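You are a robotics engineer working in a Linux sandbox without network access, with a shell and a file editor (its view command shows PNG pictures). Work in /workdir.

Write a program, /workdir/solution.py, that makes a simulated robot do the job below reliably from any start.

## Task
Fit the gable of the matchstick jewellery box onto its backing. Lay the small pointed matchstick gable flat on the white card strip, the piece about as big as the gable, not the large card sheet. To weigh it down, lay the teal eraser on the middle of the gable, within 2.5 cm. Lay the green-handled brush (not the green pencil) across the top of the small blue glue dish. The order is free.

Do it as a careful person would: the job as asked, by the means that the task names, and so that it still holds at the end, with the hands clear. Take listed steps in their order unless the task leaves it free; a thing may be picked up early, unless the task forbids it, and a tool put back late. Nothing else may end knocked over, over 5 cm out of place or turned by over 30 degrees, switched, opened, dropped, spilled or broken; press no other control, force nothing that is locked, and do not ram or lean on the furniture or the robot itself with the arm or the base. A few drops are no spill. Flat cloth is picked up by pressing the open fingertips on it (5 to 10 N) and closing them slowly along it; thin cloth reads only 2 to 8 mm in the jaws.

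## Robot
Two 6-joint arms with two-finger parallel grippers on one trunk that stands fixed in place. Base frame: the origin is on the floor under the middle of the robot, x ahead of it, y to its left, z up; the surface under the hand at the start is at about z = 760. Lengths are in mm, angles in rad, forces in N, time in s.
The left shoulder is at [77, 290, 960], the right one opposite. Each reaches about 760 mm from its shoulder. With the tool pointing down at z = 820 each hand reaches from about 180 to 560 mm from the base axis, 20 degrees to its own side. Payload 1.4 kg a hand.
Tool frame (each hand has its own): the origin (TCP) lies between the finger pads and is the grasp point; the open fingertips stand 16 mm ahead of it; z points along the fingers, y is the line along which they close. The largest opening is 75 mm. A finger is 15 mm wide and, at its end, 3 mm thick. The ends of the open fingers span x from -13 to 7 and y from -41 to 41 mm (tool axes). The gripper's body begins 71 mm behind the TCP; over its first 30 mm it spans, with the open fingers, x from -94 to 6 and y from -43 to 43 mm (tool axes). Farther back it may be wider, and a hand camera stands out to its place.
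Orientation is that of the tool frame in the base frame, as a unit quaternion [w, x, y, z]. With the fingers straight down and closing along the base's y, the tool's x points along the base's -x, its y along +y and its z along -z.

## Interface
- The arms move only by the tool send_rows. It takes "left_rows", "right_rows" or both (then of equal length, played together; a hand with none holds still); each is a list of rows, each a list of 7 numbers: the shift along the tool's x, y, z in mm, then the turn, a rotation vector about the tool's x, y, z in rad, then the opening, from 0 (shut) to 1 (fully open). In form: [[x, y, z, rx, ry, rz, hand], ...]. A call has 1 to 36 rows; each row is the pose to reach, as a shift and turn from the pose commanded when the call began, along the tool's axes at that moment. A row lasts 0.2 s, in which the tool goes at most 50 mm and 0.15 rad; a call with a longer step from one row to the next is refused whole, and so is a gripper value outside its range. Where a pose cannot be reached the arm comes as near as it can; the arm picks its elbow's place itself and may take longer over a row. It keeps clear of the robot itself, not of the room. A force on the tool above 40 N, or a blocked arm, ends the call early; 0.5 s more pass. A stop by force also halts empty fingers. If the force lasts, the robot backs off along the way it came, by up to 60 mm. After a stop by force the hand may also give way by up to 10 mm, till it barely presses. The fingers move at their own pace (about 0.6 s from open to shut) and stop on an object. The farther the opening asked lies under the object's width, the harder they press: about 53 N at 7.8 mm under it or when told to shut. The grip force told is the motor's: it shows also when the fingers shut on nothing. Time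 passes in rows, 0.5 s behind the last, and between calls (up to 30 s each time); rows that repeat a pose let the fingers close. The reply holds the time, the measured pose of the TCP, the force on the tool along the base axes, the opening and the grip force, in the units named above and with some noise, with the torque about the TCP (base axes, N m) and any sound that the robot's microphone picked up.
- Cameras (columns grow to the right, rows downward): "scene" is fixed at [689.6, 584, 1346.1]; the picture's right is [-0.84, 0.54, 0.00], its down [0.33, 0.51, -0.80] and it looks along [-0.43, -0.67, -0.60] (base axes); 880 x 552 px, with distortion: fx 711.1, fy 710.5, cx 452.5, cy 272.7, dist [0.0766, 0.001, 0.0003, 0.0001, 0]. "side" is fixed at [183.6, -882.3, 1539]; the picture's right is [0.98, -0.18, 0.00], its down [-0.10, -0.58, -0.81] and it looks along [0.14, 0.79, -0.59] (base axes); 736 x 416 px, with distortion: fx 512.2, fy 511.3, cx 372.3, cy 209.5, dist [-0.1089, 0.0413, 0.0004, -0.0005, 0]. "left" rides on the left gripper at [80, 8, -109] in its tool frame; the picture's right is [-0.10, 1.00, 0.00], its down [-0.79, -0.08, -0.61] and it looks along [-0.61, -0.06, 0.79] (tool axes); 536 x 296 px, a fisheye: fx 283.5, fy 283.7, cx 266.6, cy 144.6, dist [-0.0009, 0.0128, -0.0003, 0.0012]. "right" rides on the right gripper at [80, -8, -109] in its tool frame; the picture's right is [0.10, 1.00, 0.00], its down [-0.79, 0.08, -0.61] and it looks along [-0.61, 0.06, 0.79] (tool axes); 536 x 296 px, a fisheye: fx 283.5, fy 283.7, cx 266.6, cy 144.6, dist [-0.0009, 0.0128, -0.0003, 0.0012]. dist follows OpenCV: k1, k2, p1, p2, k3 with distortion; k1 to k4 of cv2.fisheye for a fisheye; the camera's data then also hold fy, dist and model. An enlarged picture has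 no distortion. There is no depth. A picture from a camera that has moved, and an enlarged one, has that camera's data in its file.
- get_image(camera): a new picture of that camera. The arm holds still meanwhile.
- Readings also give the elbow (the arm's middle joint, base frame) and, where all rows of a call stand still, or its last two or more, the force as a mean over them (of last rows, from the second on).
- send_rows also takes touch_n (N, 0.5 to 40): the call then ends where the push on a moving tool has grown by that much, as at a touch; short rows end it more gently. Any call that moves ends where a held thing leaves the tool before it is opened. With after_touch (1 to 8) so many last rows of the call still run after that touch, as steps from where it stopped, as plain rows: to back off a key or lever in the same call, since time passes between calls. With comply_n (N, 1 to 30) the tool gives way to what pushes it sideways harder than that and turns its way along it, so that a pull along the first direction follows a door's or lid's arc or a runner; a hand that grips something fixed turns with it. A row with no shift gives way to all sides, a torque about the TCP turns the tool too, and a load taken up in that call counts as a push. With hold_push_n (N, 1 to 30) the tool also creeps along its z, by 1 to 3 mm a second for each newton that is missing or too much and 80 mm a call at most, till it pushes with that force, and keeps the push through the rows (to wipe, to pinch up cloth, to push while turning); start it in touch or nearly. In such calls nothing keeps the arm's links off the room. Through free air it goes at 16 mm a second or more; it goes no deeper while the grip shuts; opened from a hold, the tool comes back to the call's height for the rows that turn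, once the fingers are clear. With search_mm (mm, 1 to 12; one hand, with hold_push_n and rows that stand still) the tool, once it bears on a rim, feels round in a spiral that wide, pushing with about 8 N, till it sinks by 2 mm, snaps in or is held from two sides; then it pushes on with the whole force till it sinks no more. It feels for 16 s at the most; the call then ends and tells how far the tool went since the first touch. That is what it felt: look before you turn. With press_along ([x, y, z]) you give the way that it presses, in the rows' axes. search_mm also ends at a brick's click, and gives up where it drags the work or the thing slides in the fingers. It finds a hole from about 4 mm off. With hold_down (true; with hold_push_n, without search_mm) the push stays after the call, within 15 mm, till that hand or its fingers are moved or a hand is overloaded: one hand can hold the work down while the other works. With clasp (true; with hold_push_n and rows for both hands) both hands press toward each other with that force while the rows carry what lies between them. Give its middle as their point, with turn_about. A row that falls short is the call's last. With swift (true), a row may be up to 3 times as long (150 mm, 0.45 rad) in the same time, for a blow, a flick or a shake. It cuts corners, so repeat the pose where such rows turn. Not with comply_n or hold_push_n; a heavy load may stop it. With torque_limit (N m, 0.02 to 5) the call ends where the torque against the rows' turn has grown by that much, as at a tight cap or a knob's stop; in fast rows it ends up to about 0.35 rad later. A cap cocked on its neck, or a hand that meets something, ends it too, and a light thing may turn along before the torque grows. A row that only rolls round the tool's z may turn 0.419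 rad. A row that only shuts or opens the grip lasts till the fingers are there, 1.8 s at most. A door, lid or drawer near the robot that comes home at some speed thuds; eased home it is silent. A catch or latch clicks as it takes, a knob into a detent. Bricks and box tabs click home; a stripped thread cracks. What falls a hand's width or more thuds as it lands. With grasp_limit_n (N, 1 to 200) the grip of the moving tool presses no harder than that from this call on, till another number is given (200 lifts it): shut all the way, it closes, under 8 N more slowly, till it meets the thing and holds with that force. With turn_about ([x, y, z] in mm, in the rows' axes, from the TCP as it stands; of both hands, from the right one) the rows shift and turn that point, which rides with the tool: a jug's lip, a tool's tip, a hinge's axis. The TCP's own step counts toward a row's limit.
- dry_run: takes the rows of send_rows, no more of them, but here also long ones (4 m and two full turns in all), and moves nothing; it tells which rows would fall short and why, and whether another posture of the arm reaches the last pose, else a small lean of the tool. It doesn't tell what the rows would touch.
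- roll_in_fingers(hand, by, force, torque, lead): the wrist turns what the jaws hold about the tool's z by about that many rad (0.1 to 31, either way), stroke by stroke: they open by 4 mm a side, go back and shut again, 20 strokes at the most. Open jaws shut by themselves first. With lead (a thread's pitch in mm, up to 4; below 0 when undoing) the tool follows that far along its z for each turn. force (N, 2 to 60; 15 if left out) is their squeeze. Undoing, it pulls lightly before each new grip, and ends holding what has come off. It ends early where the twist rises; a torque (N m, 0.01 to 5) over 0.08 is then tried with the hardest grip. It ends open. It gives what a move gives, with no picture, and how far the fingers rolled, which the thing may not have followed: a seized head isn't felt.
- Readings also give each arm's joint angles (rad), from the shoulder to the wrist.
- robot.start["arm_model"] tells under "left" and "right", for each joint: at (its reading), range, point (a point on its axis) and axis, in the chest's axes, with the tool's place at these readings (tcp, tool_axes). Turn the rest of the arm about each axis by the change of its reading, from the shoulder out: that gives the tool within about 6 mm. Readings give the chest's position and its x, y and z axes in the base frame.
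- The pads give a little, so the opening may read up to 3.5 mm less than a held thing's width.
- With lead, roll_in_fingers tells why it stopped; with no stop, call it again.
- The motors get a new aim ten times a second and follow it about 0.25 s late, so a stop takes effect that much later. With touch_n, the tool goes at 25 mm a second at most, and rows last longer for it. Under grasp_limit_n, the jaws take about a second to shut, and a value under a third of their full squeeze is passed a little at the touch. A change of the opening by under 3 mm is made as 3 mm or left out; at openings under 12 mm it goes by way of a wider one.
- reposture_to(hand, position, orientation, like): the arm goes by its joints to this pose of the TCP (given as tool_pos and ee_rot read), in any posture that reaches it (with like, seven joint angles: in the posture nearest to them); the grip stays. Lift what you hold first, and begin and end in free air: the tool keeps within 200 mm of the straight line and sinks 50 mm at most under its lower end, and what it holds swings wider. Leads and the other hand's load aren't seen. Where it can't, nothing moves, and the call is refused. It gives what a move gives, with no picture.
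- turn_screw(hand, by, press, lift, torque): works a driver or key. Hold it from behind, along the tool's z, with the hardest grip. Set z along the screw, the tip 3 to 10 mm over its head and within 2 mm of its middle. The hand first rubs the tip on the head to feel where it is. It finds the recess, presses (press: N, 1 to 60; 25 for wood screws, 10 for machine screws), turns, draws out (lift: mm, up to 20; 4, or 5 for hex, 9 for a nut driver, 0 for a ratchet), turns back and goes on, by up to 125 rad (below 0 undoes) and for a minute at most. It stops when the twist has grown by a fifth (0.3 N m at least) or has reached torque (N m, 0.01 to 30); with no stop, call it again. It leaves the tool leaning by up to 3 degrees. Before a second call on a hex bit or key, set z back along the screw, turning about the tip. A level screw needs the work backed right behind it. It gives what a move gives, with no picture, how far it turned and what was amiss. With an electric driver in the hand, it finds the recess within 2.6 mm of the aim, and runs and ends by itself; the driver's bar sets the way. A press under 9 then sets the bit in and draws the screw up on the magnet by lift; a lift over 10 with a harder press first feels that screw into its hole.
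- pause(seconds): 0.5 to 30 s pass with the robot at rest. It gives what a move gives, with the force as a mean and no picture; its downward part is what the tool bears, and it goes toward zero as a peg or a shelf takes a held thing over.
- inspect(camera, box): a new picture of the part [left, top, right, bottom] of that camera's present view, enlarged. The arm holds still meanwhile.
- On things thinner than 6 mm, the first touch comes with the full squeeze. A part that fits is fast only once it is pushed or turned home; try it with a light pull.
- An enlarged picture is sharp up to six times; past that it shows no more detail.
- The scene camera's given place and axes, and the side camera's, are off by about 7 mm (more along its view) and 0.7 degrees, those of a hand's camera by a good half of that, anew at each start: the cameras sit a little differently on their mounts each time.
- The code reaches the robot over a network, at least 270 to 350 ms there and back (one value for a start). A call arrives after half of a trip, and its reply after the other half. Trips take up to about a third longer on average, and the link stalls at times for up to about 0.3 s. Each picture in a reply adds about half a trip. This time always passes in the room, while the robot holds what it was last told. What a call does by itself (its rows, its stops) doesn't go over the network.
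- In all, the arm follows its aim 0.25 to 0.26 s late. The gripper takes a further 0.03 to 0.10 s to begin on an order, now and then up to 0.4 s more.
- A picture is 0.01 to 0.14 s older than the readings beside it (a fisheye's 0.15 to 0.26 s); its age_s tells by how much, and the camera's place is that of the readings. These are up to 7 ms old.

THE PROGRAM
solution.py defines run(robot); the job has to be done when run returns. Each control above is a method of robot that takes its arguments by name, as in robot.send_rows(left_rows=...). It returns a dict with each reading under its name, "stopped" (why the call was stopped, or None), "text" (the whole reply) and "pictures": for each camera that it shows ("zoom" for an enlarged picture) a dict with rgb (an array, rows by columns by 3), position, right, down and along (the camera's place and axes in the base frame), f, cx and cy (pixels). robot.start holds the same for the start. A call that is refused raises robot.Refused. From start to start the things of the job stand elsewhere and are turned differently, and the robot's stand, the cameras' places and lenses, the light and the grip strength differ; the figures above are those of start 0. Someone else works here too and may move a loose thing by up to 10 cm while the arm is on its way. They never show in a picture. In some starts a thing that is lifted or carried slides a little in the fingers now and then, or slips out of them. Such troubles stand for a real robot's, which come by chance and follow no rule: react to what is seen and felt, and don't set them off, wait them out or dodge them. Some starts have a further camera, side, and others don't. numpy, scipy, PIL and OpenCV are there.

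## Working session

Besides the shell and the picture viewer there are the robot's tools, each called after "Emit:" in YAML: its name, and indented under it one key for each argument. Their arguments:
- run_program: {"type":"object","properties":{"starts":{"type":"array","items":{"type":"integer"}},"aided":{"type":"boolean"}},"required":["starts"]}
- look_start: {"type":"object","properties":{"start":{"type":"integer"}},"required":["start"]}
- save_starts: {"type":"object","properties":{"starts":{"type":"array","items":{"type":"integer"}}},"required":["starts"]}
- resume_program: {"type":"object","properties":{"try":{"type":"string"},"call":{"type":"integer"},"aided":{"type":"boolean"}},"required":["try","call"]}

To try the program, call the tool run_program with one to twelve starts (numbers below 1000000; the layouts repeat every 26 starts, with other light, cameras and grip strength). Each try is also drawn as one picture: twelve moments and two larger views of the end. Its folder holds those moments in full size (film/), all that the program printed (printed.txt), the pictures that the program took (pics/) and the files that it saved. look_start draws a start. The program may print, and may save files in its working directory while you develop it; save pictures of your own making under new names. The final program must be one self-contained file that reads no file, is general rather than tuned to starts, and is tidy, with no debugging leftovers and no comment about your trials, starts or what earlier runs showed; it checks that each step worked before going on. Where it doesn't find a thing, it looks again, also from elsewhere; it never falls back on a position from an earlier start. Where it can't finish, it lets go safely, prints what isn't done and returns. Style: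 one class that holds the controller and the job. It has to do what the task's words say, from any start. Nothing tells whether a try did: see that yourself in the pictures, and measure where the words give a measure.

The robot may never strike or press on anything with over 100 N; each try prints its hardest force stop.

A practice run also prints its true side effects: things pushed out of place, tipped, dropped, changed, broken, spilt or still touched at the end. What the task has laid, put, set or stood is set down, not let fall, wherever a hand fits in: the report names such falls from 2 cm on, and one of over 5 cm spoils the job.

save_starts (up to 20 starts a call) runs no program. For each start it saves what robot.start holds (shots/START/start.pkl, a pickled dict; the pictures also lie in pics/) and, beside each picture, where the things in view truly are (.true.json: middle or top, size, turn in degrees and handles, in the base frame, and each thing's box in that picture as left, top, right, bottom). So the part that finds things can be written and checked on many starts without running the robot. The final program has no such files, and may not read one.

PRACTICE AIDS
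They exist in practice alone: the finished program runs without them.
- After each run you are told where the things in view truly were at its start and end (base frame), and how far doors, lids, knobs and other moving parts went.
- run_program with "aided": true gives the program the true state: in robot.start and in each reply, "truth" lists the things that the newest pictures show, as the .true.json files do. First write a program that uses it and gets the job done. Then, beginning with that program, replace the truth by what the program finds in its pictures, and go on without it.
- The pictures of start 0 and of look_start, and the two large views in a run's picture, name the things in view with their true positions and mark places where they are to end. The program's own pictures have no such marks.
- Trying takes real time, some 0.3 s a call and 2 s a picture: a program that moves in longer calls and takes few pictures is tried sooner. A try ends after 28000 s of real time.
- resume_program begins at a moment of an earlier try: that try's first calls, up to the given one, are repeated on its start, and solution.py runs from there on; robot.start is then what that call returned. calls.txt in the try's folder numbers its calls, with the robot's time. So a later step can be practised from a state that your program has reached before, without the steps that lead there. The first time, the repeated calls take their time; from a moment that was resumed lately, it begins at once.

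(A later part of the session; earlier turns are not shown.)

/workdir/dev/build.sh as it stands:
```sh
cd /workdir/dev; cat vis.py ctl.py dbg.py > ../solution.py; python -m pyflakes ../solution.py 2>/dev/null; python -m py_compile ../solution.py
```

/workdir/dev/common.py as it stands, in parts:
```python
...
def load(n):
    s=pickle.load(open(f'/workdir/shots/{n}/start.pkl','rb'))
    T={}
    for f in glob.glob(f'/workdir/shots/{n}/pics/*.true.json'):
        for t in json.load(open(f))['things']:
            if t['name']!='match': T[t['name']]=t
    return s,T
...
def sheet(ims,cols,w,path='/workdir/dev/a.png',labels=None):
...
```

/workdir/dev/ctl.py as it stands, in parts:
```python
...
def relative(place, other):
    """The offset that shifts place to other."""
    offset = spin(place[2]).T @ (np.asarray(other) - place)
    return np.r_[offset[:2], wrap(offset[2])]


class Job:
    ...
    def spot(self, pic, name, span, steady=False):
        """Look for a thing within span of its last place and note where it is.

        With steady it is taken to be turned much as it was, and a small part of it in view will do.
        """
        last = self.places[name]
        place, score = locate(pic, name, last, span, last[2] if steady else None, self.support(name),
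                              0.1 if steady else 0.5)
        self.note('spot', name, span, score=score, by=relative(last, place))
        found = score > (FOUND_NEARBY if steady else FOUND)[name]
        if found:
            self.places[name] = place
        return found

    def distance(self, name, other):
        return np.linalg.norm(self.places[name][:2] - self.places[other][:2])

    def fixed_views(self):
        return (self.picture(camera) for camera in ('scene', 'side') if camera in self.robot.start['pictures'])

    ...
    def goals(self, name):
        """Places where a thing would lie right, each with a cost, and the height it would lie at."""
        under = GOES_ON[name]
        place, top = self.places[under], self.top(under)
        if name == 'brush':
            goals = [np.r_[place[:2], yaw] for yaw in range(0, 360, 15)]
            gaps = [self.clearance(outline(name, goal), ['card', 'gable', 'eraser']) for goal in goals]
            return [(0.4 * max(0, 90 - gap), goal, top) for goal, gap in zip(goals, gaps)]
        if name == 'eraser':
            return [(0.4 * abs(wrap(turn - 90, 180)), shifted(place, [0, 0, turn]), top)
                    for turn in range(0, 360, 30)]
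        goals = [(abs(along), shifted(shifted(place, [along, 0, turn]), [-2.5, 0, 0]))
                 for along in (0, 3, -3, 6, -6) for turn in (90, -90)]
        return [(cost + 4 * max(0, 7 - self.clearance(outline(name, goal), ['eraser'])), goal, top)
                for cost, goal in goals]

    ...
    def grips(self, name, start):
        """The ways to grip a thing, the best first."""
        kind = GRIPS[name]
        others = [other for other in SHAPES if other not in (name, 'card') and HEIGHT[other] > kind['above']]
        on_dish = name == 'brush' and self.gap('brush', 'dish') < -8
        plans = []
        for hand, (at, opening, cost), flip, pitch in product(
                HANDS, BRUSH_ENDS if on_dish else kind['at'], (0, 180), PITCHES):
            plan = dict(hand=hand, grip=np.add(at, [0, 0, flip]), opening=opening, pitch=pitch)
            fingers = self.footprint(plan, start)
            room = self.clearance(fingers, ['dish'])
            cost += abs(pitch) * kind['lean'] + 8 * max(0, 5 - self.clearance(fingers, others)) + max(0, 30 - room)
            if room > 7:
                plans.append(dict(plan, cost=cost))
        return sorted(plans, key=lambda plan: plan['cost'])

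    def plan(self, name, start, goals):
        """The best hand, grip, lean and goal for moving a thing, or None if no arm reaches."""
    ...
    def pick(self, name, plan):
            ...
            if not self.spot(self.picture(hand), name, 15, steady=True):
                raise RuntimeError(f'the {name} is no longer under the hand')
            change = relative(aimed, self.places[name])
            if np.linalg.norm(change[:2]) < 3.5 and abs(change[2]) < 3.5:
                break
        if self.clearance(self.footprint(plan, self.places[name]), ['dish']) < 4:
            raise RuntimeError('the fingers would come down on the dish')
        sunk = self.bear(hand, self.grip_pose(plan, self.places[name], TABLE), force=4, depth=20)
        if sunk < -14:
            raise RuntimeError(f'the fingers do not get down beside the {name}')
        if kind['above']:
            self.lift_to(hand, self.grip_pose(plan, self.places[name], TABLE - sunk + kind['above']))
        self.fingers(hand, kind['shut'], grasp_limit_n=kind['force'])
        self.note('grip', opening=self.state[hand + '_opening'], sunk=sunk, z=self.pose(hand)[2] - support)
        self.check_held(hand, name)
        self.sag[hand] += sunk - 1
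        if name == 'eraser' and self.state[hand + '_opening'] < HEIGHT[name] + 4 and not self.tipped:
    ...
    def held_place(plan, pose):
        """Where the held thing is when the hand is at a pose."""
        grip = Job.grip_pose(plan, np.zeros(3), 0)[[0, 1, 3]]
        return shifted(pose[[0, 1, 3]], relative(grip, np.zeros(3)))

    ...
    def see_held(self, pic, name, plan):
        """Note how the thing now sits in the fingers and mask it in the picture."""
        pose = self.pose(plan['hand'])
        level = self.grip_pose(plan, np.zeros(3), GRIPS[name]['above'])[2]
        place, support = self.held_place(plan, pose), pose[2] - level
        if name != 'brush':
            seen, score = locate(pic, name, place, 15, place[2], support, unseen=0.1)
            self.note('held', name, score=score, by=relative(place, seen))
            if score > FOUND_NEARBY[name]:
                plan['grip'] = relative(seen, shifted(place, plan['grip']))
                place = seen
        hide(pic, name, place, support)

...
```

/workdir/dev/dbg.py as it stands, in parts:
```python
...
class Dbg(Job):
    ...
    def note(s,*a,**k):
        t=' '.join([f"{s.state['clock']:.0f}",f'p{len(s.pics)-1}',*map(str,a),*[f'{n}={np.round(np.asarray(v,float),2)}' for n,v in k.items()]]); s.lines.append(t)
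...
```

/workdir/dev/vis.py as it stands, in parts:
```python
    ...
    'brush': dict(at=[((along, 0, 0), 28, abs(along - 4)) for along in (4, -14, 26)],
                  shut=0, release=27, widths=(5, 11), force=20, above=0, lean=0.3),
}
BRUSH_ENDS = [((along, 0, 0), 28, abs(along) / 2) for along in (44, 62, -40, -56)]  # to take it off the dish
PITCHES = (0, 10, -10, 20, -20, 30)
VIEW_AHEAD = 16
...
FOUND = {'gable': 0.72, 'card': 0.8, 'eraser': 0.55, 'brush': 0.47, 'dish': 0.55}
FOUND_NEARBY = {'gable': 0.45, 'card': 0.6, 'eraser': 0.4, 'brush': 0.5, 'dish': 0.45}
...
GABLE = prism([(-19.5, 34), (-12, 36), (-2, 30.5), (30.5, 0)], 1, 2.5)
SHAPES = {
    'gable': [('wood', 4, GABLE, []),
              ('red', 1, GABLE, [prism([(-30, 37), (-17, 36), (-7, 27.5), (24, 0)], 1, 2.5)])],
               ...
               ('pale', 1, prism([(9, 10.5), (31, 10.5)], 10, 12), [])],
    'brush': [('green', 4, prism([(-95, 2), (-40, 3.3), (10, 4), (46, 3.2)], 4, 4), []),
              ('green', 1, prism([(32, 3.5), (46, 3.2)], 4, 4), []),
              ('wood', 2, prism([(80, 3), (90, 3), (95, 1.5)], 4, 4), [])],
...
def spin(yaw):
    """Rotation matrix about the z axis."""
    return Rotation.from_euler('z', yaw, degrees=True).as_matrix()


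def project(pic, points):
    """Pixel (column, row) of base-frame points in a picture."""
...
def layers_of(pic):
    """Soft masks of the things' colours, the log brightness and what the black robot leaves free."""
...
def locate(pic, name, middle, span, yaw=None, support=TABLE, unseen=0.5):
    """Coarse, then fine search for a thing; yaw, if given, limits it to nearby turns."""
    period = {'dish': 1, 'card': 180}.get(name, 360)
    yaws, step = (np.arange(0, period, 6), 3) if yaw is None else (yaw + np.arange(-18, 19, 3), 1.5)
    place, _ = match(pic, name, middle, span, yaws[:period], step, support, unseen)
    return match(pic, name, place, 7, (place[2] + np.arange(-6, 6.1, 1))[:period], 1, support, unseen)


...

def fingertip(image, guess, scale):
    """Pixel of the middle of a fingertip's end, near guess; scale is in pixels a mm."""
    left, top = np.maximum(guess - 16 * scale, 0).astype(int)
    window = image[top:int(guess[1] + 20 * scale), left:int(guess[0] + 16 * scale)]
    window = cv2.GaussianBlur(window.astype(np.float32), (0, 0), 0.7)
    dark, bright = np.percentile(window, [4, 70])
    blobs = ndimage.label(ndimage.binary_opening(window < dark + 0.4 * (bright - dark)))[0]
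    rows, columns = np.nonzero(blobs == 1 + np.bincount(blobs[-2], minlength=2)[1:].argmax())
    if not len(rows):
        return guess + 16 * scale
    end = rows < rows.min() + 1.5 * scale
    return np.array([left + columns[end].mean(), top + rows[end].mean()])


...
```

View /workdir/dev/a.png

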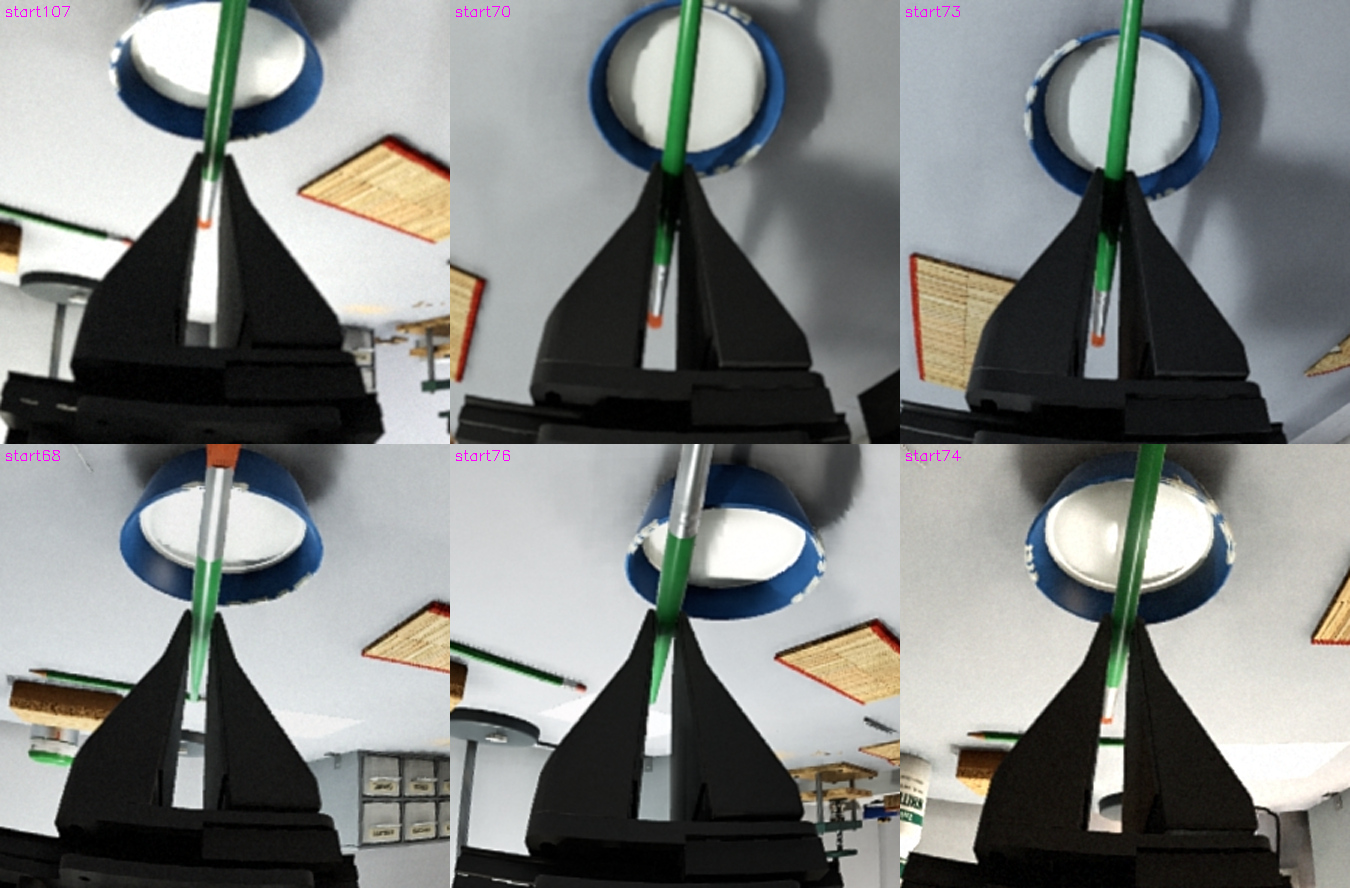

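```bash
cd /workdir/dev; python - <<'E'
c=open('ctl.py').read(); v=open('vis.py').read()
def rep(a,b):
    global c
    assert c.count(a)==1,(c.count(a),a)
    c=c.replace(a,b)
v=v.replace("def fingertip(image",'''def brush_shift(pic, place, support):
    """How far along itself the brush lies from a place, by where its green handle meets the ferrule."""
    along, across = np.meshgrid(np.arange(-36, 33), np.arange(-3, 4))
    points = np.stack([HANDLE_END + along, across, np.full(along.shape, 4)], -1)
    pixels = project(pic, points @ spin(place[2]).T + [*place[:2], support])
    green = along[ndimage.map_coordinates(layers_of(pic)['green'], pixels.T[::-1], order=1).T > 0.5]
    return green.max() if len(green) else 0


def fingertip(image''')
v=v.replace("SHAPES = {\n","HANDLE_END = 46\nSHAPES = {\n").replace("(10, 4), (46, 3.2)]","(10, 4), (HANDLE_END, 3.2)]").replace("(32, 3.5), (46, 3.2)]","(32, 3.5), (HANDLE_END, 3.2)]")
v=v.replace("widths=(5, 11)","widths=(3.5, 11)")
v=v.replace("for along in (44, 62, -40, -56)]","for along in (44, 62, -40, -56)]")
v=v.replace("PITCHES = (","INSIDE_RIM = 26  # fingers farther than this from the dish's middle could tip it\nPITCHES = (")
open('vis.py','w').write(v)
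rep("""        if name != 'brush':
            seen, score = locate(pic, name, place, 15, place[2], support, unseen=0.1)
""","""        if name == 'brush':
            self.note('held', name, shift=brush_shift(pic, place, support))
            plan['grip'][0] = np.clip(plan['grip'][0] - brush_shift(pic, place, support), -INSIDE_RIM, INSIDE_RIM)
            place = self.held_place(plan, pose)
        else:
            seen, score = locate(pic, name, place, 15, place[2], support, unseen=0.1)
""")
rep("grip=np.add(at, [0, 0, flip])","grip=np.add(at, [0.0, 0.0, flip])")
rep("if sunk < -14:","if sunk < -18:")
a=c.index("        last = self.places[name]\n        place, score = locate"); b=c.index("    def distance(")
c=c[:a]+'''        last = self.places[name]
        for _ in range(2):
            support = self.support(name)
            place, score = locate(pic, name, last, span, last[2] if steady else None, support, 0.1 if steady else 0.5)
            self.note('spot', name, span, score=score, by=relative(last, place))
            if score < (FOUND_NEARBY if steady else FOUND)[name]:
                self.places[name] = last
                return False
            self.places[name] = place
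            if self.support(name) == support:
                break
        return True

'''+c[b:]
open('ctl.py','w').write(c)
E
sh build.sh; awk 'length>120' vis.py ctl.py | grep -v note
```

```text
(no output)
```

Emit:
run_program:
  starts: [107,112,113,114]

```text
start 107: the program ran to its end; ended at 921 s after 660 calls; force stops 0; side effects: none; picture: runs/033_start107/film.png
truly, at the start (base frame, mm): matchstick gable middle [286.0, -121.0, 762.0], turned -142.0 degrees; card strip middle [400.0, 100.0, 760.0], its own corners [[364.0, 114.0, 760.0], [368.0, 77.0, 760.0], [436.0, 85.0, 760.0], [432.0, 122.0, 760.0]], 100% lying open; eraser middle [399.0, 202.0, 766.0], turned -90.0 degrees; glue brush middle [376.0, -223.0, 764.0], turned 32.0 degrees; glue dish middle [561.0, -116.0, 773.0], turned 22.0 degrees; long matchstick panel middle [588.0, 62.0, 763.0], turned -90.0 degrees; match middle [516.0, 301.0, 761.0], turned -66.0 degrees; match middle [530.0, 290.0, 761.0], turned -71.0 degrees; match middle [526.0, 306.0, 764.0], turned 33.0 degrees; match middle [556.0, 274.0, 761.0], turned -43.0 degrees; match middle [536.0, 318.0, 761.0], turned 113.0 degrees; match middle [536.0, 323.0, 764.0], turned 7.0 degrees; match middle [521.0, 336.0, 761.0], turned -92.0 degrees; match middle [574.0, 290.0, 761.0], turned 106.0 degrees; match middle [587.0, 274.0, 761.0], turned -114.0 degrees; match middle [578.0, 297.0, 764.0], turned 84.0 degrees
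truly, at the end (base frame, mm): matchstick gable middle [300.0, -172.0, 762.0], turned -141.0 degrees; card strip middle [400.0, 100.0, 760.0], its own corners [[364.0, 114.0, 760.0], [368.0, 77.0, 760.0], [436.0, 85.0, 760.0], [432.0, 122.0, 760.0]], 100% lying open; eraser middle [399.0, 202.0, 766.0], turned -90.0 degrees; glue brush middle [558.0, -117.0, 790.0], turned 30.0 degrees; glue dish middle [561.0, -116.0, 773.0], turned 22.0 degrees; match middle [516.0, 376.0, 761.0], turned -88.0 degrees; match middle [516.0, 301.0, 761.0], turned -66.0 degrees; match middle [521.0, 336.0, 761.0], turned -92.0 degrees; match middle [526.0, 306.0, 764.0], turned 33.0 degrees; match middle [533.0, 351.0, 761.0], turned -79.0 degrees; match middle [530.0, 290.0, 761.0], turned -71.0 degrees; match middle [536.0, 323.0, 764.0], turned 7.0 degrees; match middle [536.0, 365.0, 764.0], turned 65.0 degrees; match middle [535.0, 374.0, 764.0], turned 64.0 degrees; match middle [536.0, 318.0, 761.0], turned 113.0 degrees; match middle [544.0, 377.0, 761.0], turned 94.0 degrees
gable: cannot get over the gable
gable: cannot get over the gable
gable: cannot get over the gable
gable: cannot get over the gable
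gable: cannot get over the gable
gable: cannot get over the gable
gable: cannot get over the gable
gable: cannot get over the gable
gable: cannot get over the gable
gable: cannot get over the gable
gable: cannot get over the gable
gable: cannot get over the gable
gable: cannot get over the gable
gable: cannot get over the gable
NOT done: the gable on the card.
NOT done: the eraser on the gable.

start 112: the program ran to its end; ended at 267 s after 187 calls; force stops 0; side effects: none; picture: runs/033_start112/film.png
truly, at the start (base frame, mm): matchstick gable middle [299.0, -88.0, 762.0], turned 81.0 degrees; card strip middle [400.0, 50.0, 760.0], its own corners [[364.0, 64.0, 760.0], [368.0, 27.0, 760.0], [436.0, 35.0, 760.0], [432.0, 72.0, 760.0]], 100% lying open; eraser middle [459.0, 188.0, 766.0], turned -90.0 degrees; glue brush middle [350.0, -208.0, 764.0], turned -14.0 degrees; glue dish middle [619.0, -259.0, 773.0], turned -45.0 degrees; match middle [516.0, 251.0, 761.0], turned -66.0 degrees; match middle [530.0, 240.0, 761.0], turned -71.0 degrees; long matchstick panel middle [588.0, 12.0, 763.0], turned -90.0 degrees; match middle [526.0, 256.0, 764.0], turned 33.0 degrees; match middle [556.0, 224.0, 761.0], turned -43.0 degrees; match middle [536.0, 268.0, 761.0], turned 113.0 degrees; match middle [521.0, 286.0, 761.0], turned -92.0 degrees; match middle [536.0, 273.0, 764.0], turned 7.0 degrees; match middle [574.0, 240.0, 761.0], turned 106.0 degrees; match middle [587.0, 224.0, 761.0], turned -114.0 degrees; match middle [578.0, 247.0, 764.0], turned 84.0 degrees
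truly, at the end (base frame, mm): matchstick gable middle [401.0, 50.0, 762.0], turned 85.0 degrees; card strip middle [401.0, 49.0, 760.0], its own corners [[364.0, 61.0, 760.0], [370.0, 25.0, 760.0], [437.0, 37.0, 760.0], [431.0, 73.0, 760.0]], 100% lying open; eraser middle [399.0, 44.0, 769.0], turned -174.0 degrees; glue brush middle [598.0, -256.0, 790.0], turned 6.0 degrees; glue dish middle [611.0, -258.0, 773.0], turned -41.0 degrees; match middle [516.0, 326.0, 761.0], turned -88.0 degrees; match middle [521.0, 286.0, 761.0], turned -92.0 degrees; match middle [516.0, 251.0, 761.0], turned -66.0 degrees; match middle [535.0, 324.0, 764.0], turned 64.0 degrees; match middle [536.0, 315.0, 764.0], turned 65.0 degrees; match middle [533.0, 301.0, 761.0], turned -79.0 degrees; match middle [526.0, 256.0, 764.0], turned 33.0 degrees; match middle [536.0, 273.0, 764.0], turned 7.0 degrees; match middle [544.0, 327.0, 761.0], turned 94.0 degrees; match middle [536.0, 268.0, 761.0], turned 113.0 degrees; matchbox middle [545.0, 395.0, 767.0], turned 8.0 degrees
brush: the brush is no longer under the hand

start 113: the program ran to its end; ended at 258 s after 169 calls; force stops 0; side effects: none; picture: runs/033_start113/film.png
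truly, at the start (base frame, mm): matchstick gable middle [280.0, -32.0, 762.0], turned 94.0 degrees; card strip middle [400.0, 100.0, 760.0], its own corners [[364.0, 114.0, 760.0], [368.0, 77.0, 760.0], [436.0, 85.0, 760.0], [432.0, 122.0, 760.0]], 100% lying open; eraser middle [484.0, 5.0, 766.0], turned -90.0 degrees; glue brush middle [451.0, -115.0, 764.0], turned 10.0 degrees; glue dish middle [536.0, -236.0, 773.0], turned -134.0 degrees; long matchstick panel middle [588.0, 62.0, 763.0], turned -90.0 degrees; match middle [516.0, 301.0, 761.0], turned -66.0 degrees; match middle [530.0, 290.0, 761.0], turned -71.0 degrees; match middle [526.0, 306.0, 764.0], turned 33.0 degrees; match middle [556.0, 274.0, 761.0], turned -43.0 degrees; match middle [536.0, 318.0, 761.0], turned 113.0 degrees; match middle [536.0, 323.0, 764.0], turned 7.0 degrees; match middle [521.0, 336.0, 761.0], turned -92.0 degrees; match middle [587.0, 274.0, 761.0], turned -114.0 degrees; match middle [574.0, 290.0, 761.0], turned 106.0 degrees; match middle [578.0, 297.0, 764.0], turned 84.0 degrees
truly, at the end (base frame, mm): matchstick gable middle [403.0, 102.0, 762.0], turned 84.0 degrees; card strip middle [400.0, 100.0, 760.0], its own corners [[364.0, 114.0, 760.0], [368.0, 77.0, 760.0], [436.0, 85.0, 760.0], [431.0, 122.0, 760.0]], 100% lying open; eraser middle [401.0, 99.0, 769.0], turned 9.0 degrees; glue brush middle [537.0, -244.0, 790.0], turned 88.0 degrees; glue dish middle [536.0, -236.0, 773.0], turned -134.0 degrees; match middle [516.0, 376.0, 761.0], turned -88.0 degrees; match middle [516.0, 301.0, 761.0], turned -66.0 degrees; match middle [521.0, 336.0, 761.0], turned -92.0 degrees; match middle [526.0, 306.0, 764.0], turned 33.0 degrees; match middle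 [533.0, 351.0, 761.0], turned -79.0 degrees; match middle [536.0, 323.0, 764.0], turned 7.0 degrees; match middle [536.0, 365.0, 764.0], turned 65.0 degrees; match middle [535.0, 374.0, 764.0], turned 64.0 degrees; match middle [530.0, 290.0, 761.0], turned -71.0 degrees; match middle [536.0, 318.0, 761.0], turned 113.0 degrees; match middle [544.0, 377.0, 761.0], turned 94.0 degrees
truly, parts that move: tweezer leg turns from 0 (shut) to 4 (open) degrees: -0 at the start, -0 to -0 on the way, -0 at the end

start 114: the program ran to its end; ended at 305 s after 212 calls; force stops 0; side effects: none; picture: runs/033_start114/film.png
truly, at the start (base frame, mm): matchstick gable middle [339.0, -132.0, 762.0], turned -134.0 degrees; card strip middle [400.0, 100.0, 760.0], its own corners [[364.0, 114.0, 760.0], [368.0, 77.0, 760.0], [436.0, 85.0, 760.0], [432.0, 122.0, 760.0]], 100% lying open; eraser middle [364.0, 171.0, 766.0], turned -90.0 degrees; glue brush middle [425.0, -181.0, 764.0], turned 104.0 degrees; glue dish middle [587.0, -107.0, 773.0], turned -18.0 degrees; long matchstick panel middle [588.0, 62.0, 763.0], turned -90.0 degrees; varnish brush middle [602.0, -344.0, 766.0], turned -4.0 degrees; match middle [516.0, 301.0, 761.0], turned -66.0 degrees; match middle [530.0, 290.0, 761.0], turned -71.0 degrees; match middle [556.0, 274.0, 761.0], turned -43.0 degrees; match middle [526.0, 306.0, 764.0], turned 33.0 degrees; paint brush middle [596.0, -393.0, 765.0], turned 7.0 degrees; match middle [536.0, 318.0, 761.0], turned 113.0 degrees; match middle [536.0, 323.0, 764.0], turned 7.0 degrees; match middle [587.0, 274.0, 761.0], turned -114.0 degrees; match middle [521.0, 336.0, 761.0], turned -92.0 degrees
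truly, at the end (base frame, mm): matchstick gable middle [399.0, 100.0, 762.0], turned 84.0 degrees; card strip middle [395.0, 105.0, 760.0], its own corners [[359.0, 119.0, 760.0], [364.0, 82.0, 760.0], [431.0, 90.0, 760.0], [427.0, 127.0, 760.0]], 100% lying open; eraser middle [395.0, 95.0, 769.0], turned -173.0 degrees; glue brush middle [589.0, -107.0, 790.0], turned 179.0 degrees; glue dish middle [586.0, -108.0, 773.0], turned -19.0 degrees; match middle [516.0, 376.0, 761.0], turned -88.0 degrees; match middle [516.0, 301.0, 761.0], turned -66.0 degrees; match middle [521.0, 336.0, 761.0], turned -92.0 degrees; match middle [526.0, 306.0, 764.0], turned 33.0 degrees; match middle [533.0, 351.0, 761.0], turned -79.0 degrees; match middle [536.0, 323.0, 764.0], turned 7.0 degrees; match middle [536.0, 365.0, 764.0], turned 65.0 degrees; match middle [535.0, 374.0, 764.0], turned 64.0 degrees; match middle [530.0, 290.0, 761.0], turned -71.0 degrees; match middle [536.0, 318.0, 761.0], turned 113.0 degrees; match middle [544.0, 377.0, 761.0], turned 94.0 degrees
```

```bash
cd /workdir/dev; awk '$1>75 && $1<175' ../runs/033_start107/notes.txt | sed 's/ top=.*final/ final/; s/cost=[0-9.]* //; s/  */ /g' | cut -c1-170 | head -32; echo; grep "held brush\|bear\|release\|plan brush\|check brush\|grip \|dish" ../runs/033_start112/notes.txt | awk '$1<125' | sed 's/ top=.*final/ final/; s/  */ /g' | cut -c1-110; grep -h "held brush" ../runs/033_start1{07,13,14}/notes.txt | tr '\n' ';'
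```

```text
79 p16 plan gable left grip=[ 5.8 0.9 90. ] opening=64.0 pitch=0.0 goal=[402.7 111.5 -84. ] final=1.0
84 p17 spot gable 130 score=0.86 by=[31.4 23.3 0. ]
84 p17 plan gable left grip=[ 5.8 0.9 90. ] opening=64.0 pitch=10.0 goal=[402.7 111.5 -84. ] final=1.0
89 p18 spot gable 130 score=0.73 by=[40.4 60.3 4. ]
94 p18 plan gable right grip=[ 0.1 12.1 221. ] opening=75.0 pitch=0.0 goal=[403.3 106.5 96. ] final=1.0
98 p19 spot gable 130 score=0.86 by=[-40.5 -29.3 -1. ]
101 p19 plan gable left grip=[ -0.5 -10.6 320. ] opening=75.0 pitch=0.0 goal=[402.7 111.5 -84. ] final=1.0
107 p20 spot gable 130 score=0.77 by=[37.1 23.9 0. ]
113 p20 plan gable right grip=[ 0.1 12.1 221. ] opening=75.0 pitch=0.0 goal=[403.3 106.5 96. ] final=1.0
116 p21 spot gable 130 score=0.87 by=[-36.5 -24.7 -2. ]
120 p21 plan gable left grip=[ -0.5 -10.6 320. ] opening=75.0 pitch=0.0 goal=[402.7 111.5 -84. ] final=1.0
127 p22 spot gable 130 score=0.76 by=[35.6 26. 0. ]
127 p22 PRINT gable: cannot get over the gable
133 p23 find gable score=0.83 place=[ 308. -161. 231.]
133 p23 plan gable left grip=[ -0.5 -10.6 320. ] opening=75.0 pitch=0.0 goal=[402.7 111.5 -84. ] final=1.0
140 p24 spot gable 130 score=0.77 by=[43.7 23.8 1. ]
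145 p24 plan gable right grip=[ 0.1 12.1 221. ] opening=75.0 pitch=0.0 goal=[403.3 106.5 96. ] final=1.0
149 p25 spot gable 130 score=0.86 by=[-35.9 -25.5 -2. ]
152 p25 plan gable left grip=[ -0.5 -10.6 320. ] opening=75.0 pitch=0.0 goal=[402.7 111.5 -84. ] final=1.0
158 p26 spot gable 130 score=0.77 by=[35.8 27.4 2. ]
164 p26 plan gable right grip=[ 0.1 12.1 221. ] opening=75.0 pitch=0.0 goal=[403.3 106.5 96. ] final=1.0
169 p27 spot gable 130 score=0.86 by=[-36.7 -26.1 -2. ]
172 p27 plan gable left grip=[ -0.5 -10.6 320. ] opening=75.0 pitch=0.0 goal=[402.7 111.5 -84. ] final=1.0

16 p8 find dish score=0.82 place=[ 633. -258. -6.]
16 p8 plan brush right grip=[4. 0. 0.] opening=28.0 pitch=30.0 cost=18.41 goal=[ 633. -258. 0.] final=1.0
41 p13 plan brush right grip=[4. 0. 0.] opening=28.0 pitch=30.0 cost=26.51 goal=[ 633. -258. 0.] final=1.0
58 p16 bear before=0.09 now=[-0.6 0.3 -4.4 0.1] force=11.0
60 p16 bear before=-4.41 now=[-0.6 -0. -4.4 0.1] force=9.1
64 p16 grip opening=6.7 sunk=4.41 z=-1.48
80 p17 held brush shift=18.0
80 p17 spot dish 25 score=0.83 by=[-13.6 0.1 -24. ]
83 p18 held brush shift=3.0
83 p18 spot dish 25 score=0.83 by=[ 0. 0. -24.]
91 p19 held brush shift=-1.0
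91 p19 spot dish 15 score=0.8 by=[ 1.6 -3. -24. ]
95 p19 bear before=3.83 now=[ 2.1 0.2 -1.3 0.2] force=3.0
97 p19 bear before=-1.29 now=[ 3.4 0. -2.3 0.1] force=4.5
99 p19 bear before=-2.31 now=[ 4.1 0.5 -2.5 0.2] force=6.0
100 p19 release sunk=2.48 at=[ 4.1 0.7 -2.3]
107 p20 spot dish 45 score=0.76 by=[ -0.6 -2.9 -24. ]
107 p20 check brush offset=[ -0.4 -7.8 107. ]
58 p14 held brush shift=-20.0;61 p15 held brush shift=2.0;64 p14 held brush shift=5.0;69 p15 held brush shift=-1.0;81 p16 held brush shift=0.0;62 p14 held brush shift=-6.0;66 p15 held brush shift=1.0;76 p16 held brush shift=0.0;
```

```bash
cd /workdir/dev; python - <<'E'
import pickle
from common import sheet
P=pickle.load(open('../runs/033_start112/pics.pkl','rb')); Q=pickle.load(open('../runs/033_start107/pics.pkl','rb'))
sheet([P[i]['rgb'] for i in (16,17,19,20)]+[Q[i]['rgb'] for i in (20,21)],3,536,labels=['112:16','17','19','20','107:20','21'])
for i in (17,18,20,21): print(i,Q[i]['position'].round(),Q[i]['along'].round(2))
E
awk '$1>100 && $1<110' ../runs/033_start107/moves.txt | cut -c1-130; awk '$1>64 && $1<108' ../runs/033_start112/moves.txt | cut -c1-90; grep mount ../runs/033_start107/notes.txt
```

```text
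17 [244. -23. 963.] [ 0.24 -0.57 -0.79]
18 [218.  -1. 939.] [ 0.3  -0.74 -0.6 ]
20 [236. -24. 940.] [ 0.32 -0.73 -0.6 ]
21 [ 212. -248.  974.] [ 0.55  0.27 -0.79]
101 r z175 miss [ 1.4  0.8 -3.9  0.  -0.2 -0.5] F [-2.6  0.8 -1.6] q [-136   26 1888 1182 1569 -136]
107 l z80 miss [ 3.5 -2.   1.   0.2  0.4  0.6] F [-3.8  6.  -0.3] q [1093  784 1215  876 1583    3]
107 l z80 miss [ 3.5 -2.   1.   0.2  0.4  0.6] F [-3.8  6.  -0.3] q [1093  784 1215  876 1583    3]
66 r z42 miss [-3.4 -0.6 -4.4  0.1 -0.8 -0.3] F [-0.4 -0.4 -1.7] q [ 209   31 2571  112 18
67 r z42 miss [-1.6 -0.4 -0.9  0.1 -0.1 -0.3] F [-0.4 -1.7 -2.5] q [ 213   17 2569  113 18
74 r z42 miss [ 4.1  0.4  6.1 -0.2  0.6 -0.4] F [-7.3  0.1  0.9] q [  91 1239  546  873 16
74 r z42 miss [ 4.1  0.4  6.1 -0.2  0.6 -0.4] F [-7.3  0.1  0.9] q [  91 1239  546  873 16
75 r z42 miss [ -3.5   0.3 -12.5   0.2  -1.1  -0. ] F [ 2.2  1.2 -1.3] q [  89 1236  618  
76 r z42 miss [ -5.   -0.6 -11.9   0.1  -1.5  -0. ] F [ 0.1  0.8 -2.3] q [  87 1236  611  
77 r z42 miss [ 2.3 -0.1  6.1 -0.2  0.7  0.3] F [7.4 0.5 0.2] q [  87 1211  602  841 1646 
78 r z42 miss [ 1.3 -0.1  6.3 -0.   0.4  0.2] F [-4.8 -0.6 -0.3] q [  87 1213  595  852 16
80 r z42 miss [ 0.7  0.1  1.3  0.2  0.4 -0.2] F [4.  0.8 0. ] q [  91 1210  621  829 1651 
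82 r z42 miss [-1.4 -2.6 -8.1  0.2 -0.7 -0.2] F [ 7.   0.3 -0.9] q [  93 1018 1025  635 16
83 r z42 miss [-1.3 -0.5 -1.3 -0.2 -0.4 -0.2] F [-0.6 -0.4 -1.3] q [  98 1004 1025  644 16
85 r z42 miss [-0.3 -1.5  2.  -0.2  0.1  0.1] F [11.7  1.3 -0.7] q [  98  906 1199  560 16
86 r z40 miss [ 0.6  0.3  3.7 -0.1  0.3  0.2] F [ 4.6  0.1 -0.3] q [ 101  908 1201  553 16
88 r z40 miss [ 1.1  2.1  2.9  0.1  0.6 -0. ] F [ 3.7 -0.8  0.5] q [ 105  908 1206  546 16
89 r z40 miss [ 0.9  0.2  2.4 -0.1  0.4 -0.1] F [ 1.  -1.   1.3] q [ 101  908 1206  546 16
90 r z40 miss [ 0.1  0.5  2.2  0.1  0.2 -0.1] F [-5.  -0.8  1.1] q [ 103  909 1201  553 16
91 r z40 miss [ 1.3  0.4  1.2 -0.1  0.1  0.2] F [-6.9 -1.1  0.3] q [ 101  918 1190  557 16
94 r z30 miss [ 1.1  0.4  3.8  0.3  0.2 -0. ] F [0.7 0.5 1.6] q [ 101  929 1203  534 1655 
104 r z65 miss [-10.6  -1.2 -21.8   0.4  -2.8  -0.3] F [ 1.4 -0.9 -1.9] q [  99  894 1220 
105 r z65 miss [ 1.7 -0.1  1.5  0.  -0.1 -0. ] F [ 1.9  0.6 -2.3] q [ 101  869 1183  597 1
107 r z130 miss [-0.1  0.6  2.4 -0.1  0.5  0. ] F [-3.9 -0.5 -2.5] q [  89  801  984 1131 
8 p3 mount left shift=[-0.2 -1.4  1.4]
15 p7 mount right shift=[-2.5  3.  -4.2]
```

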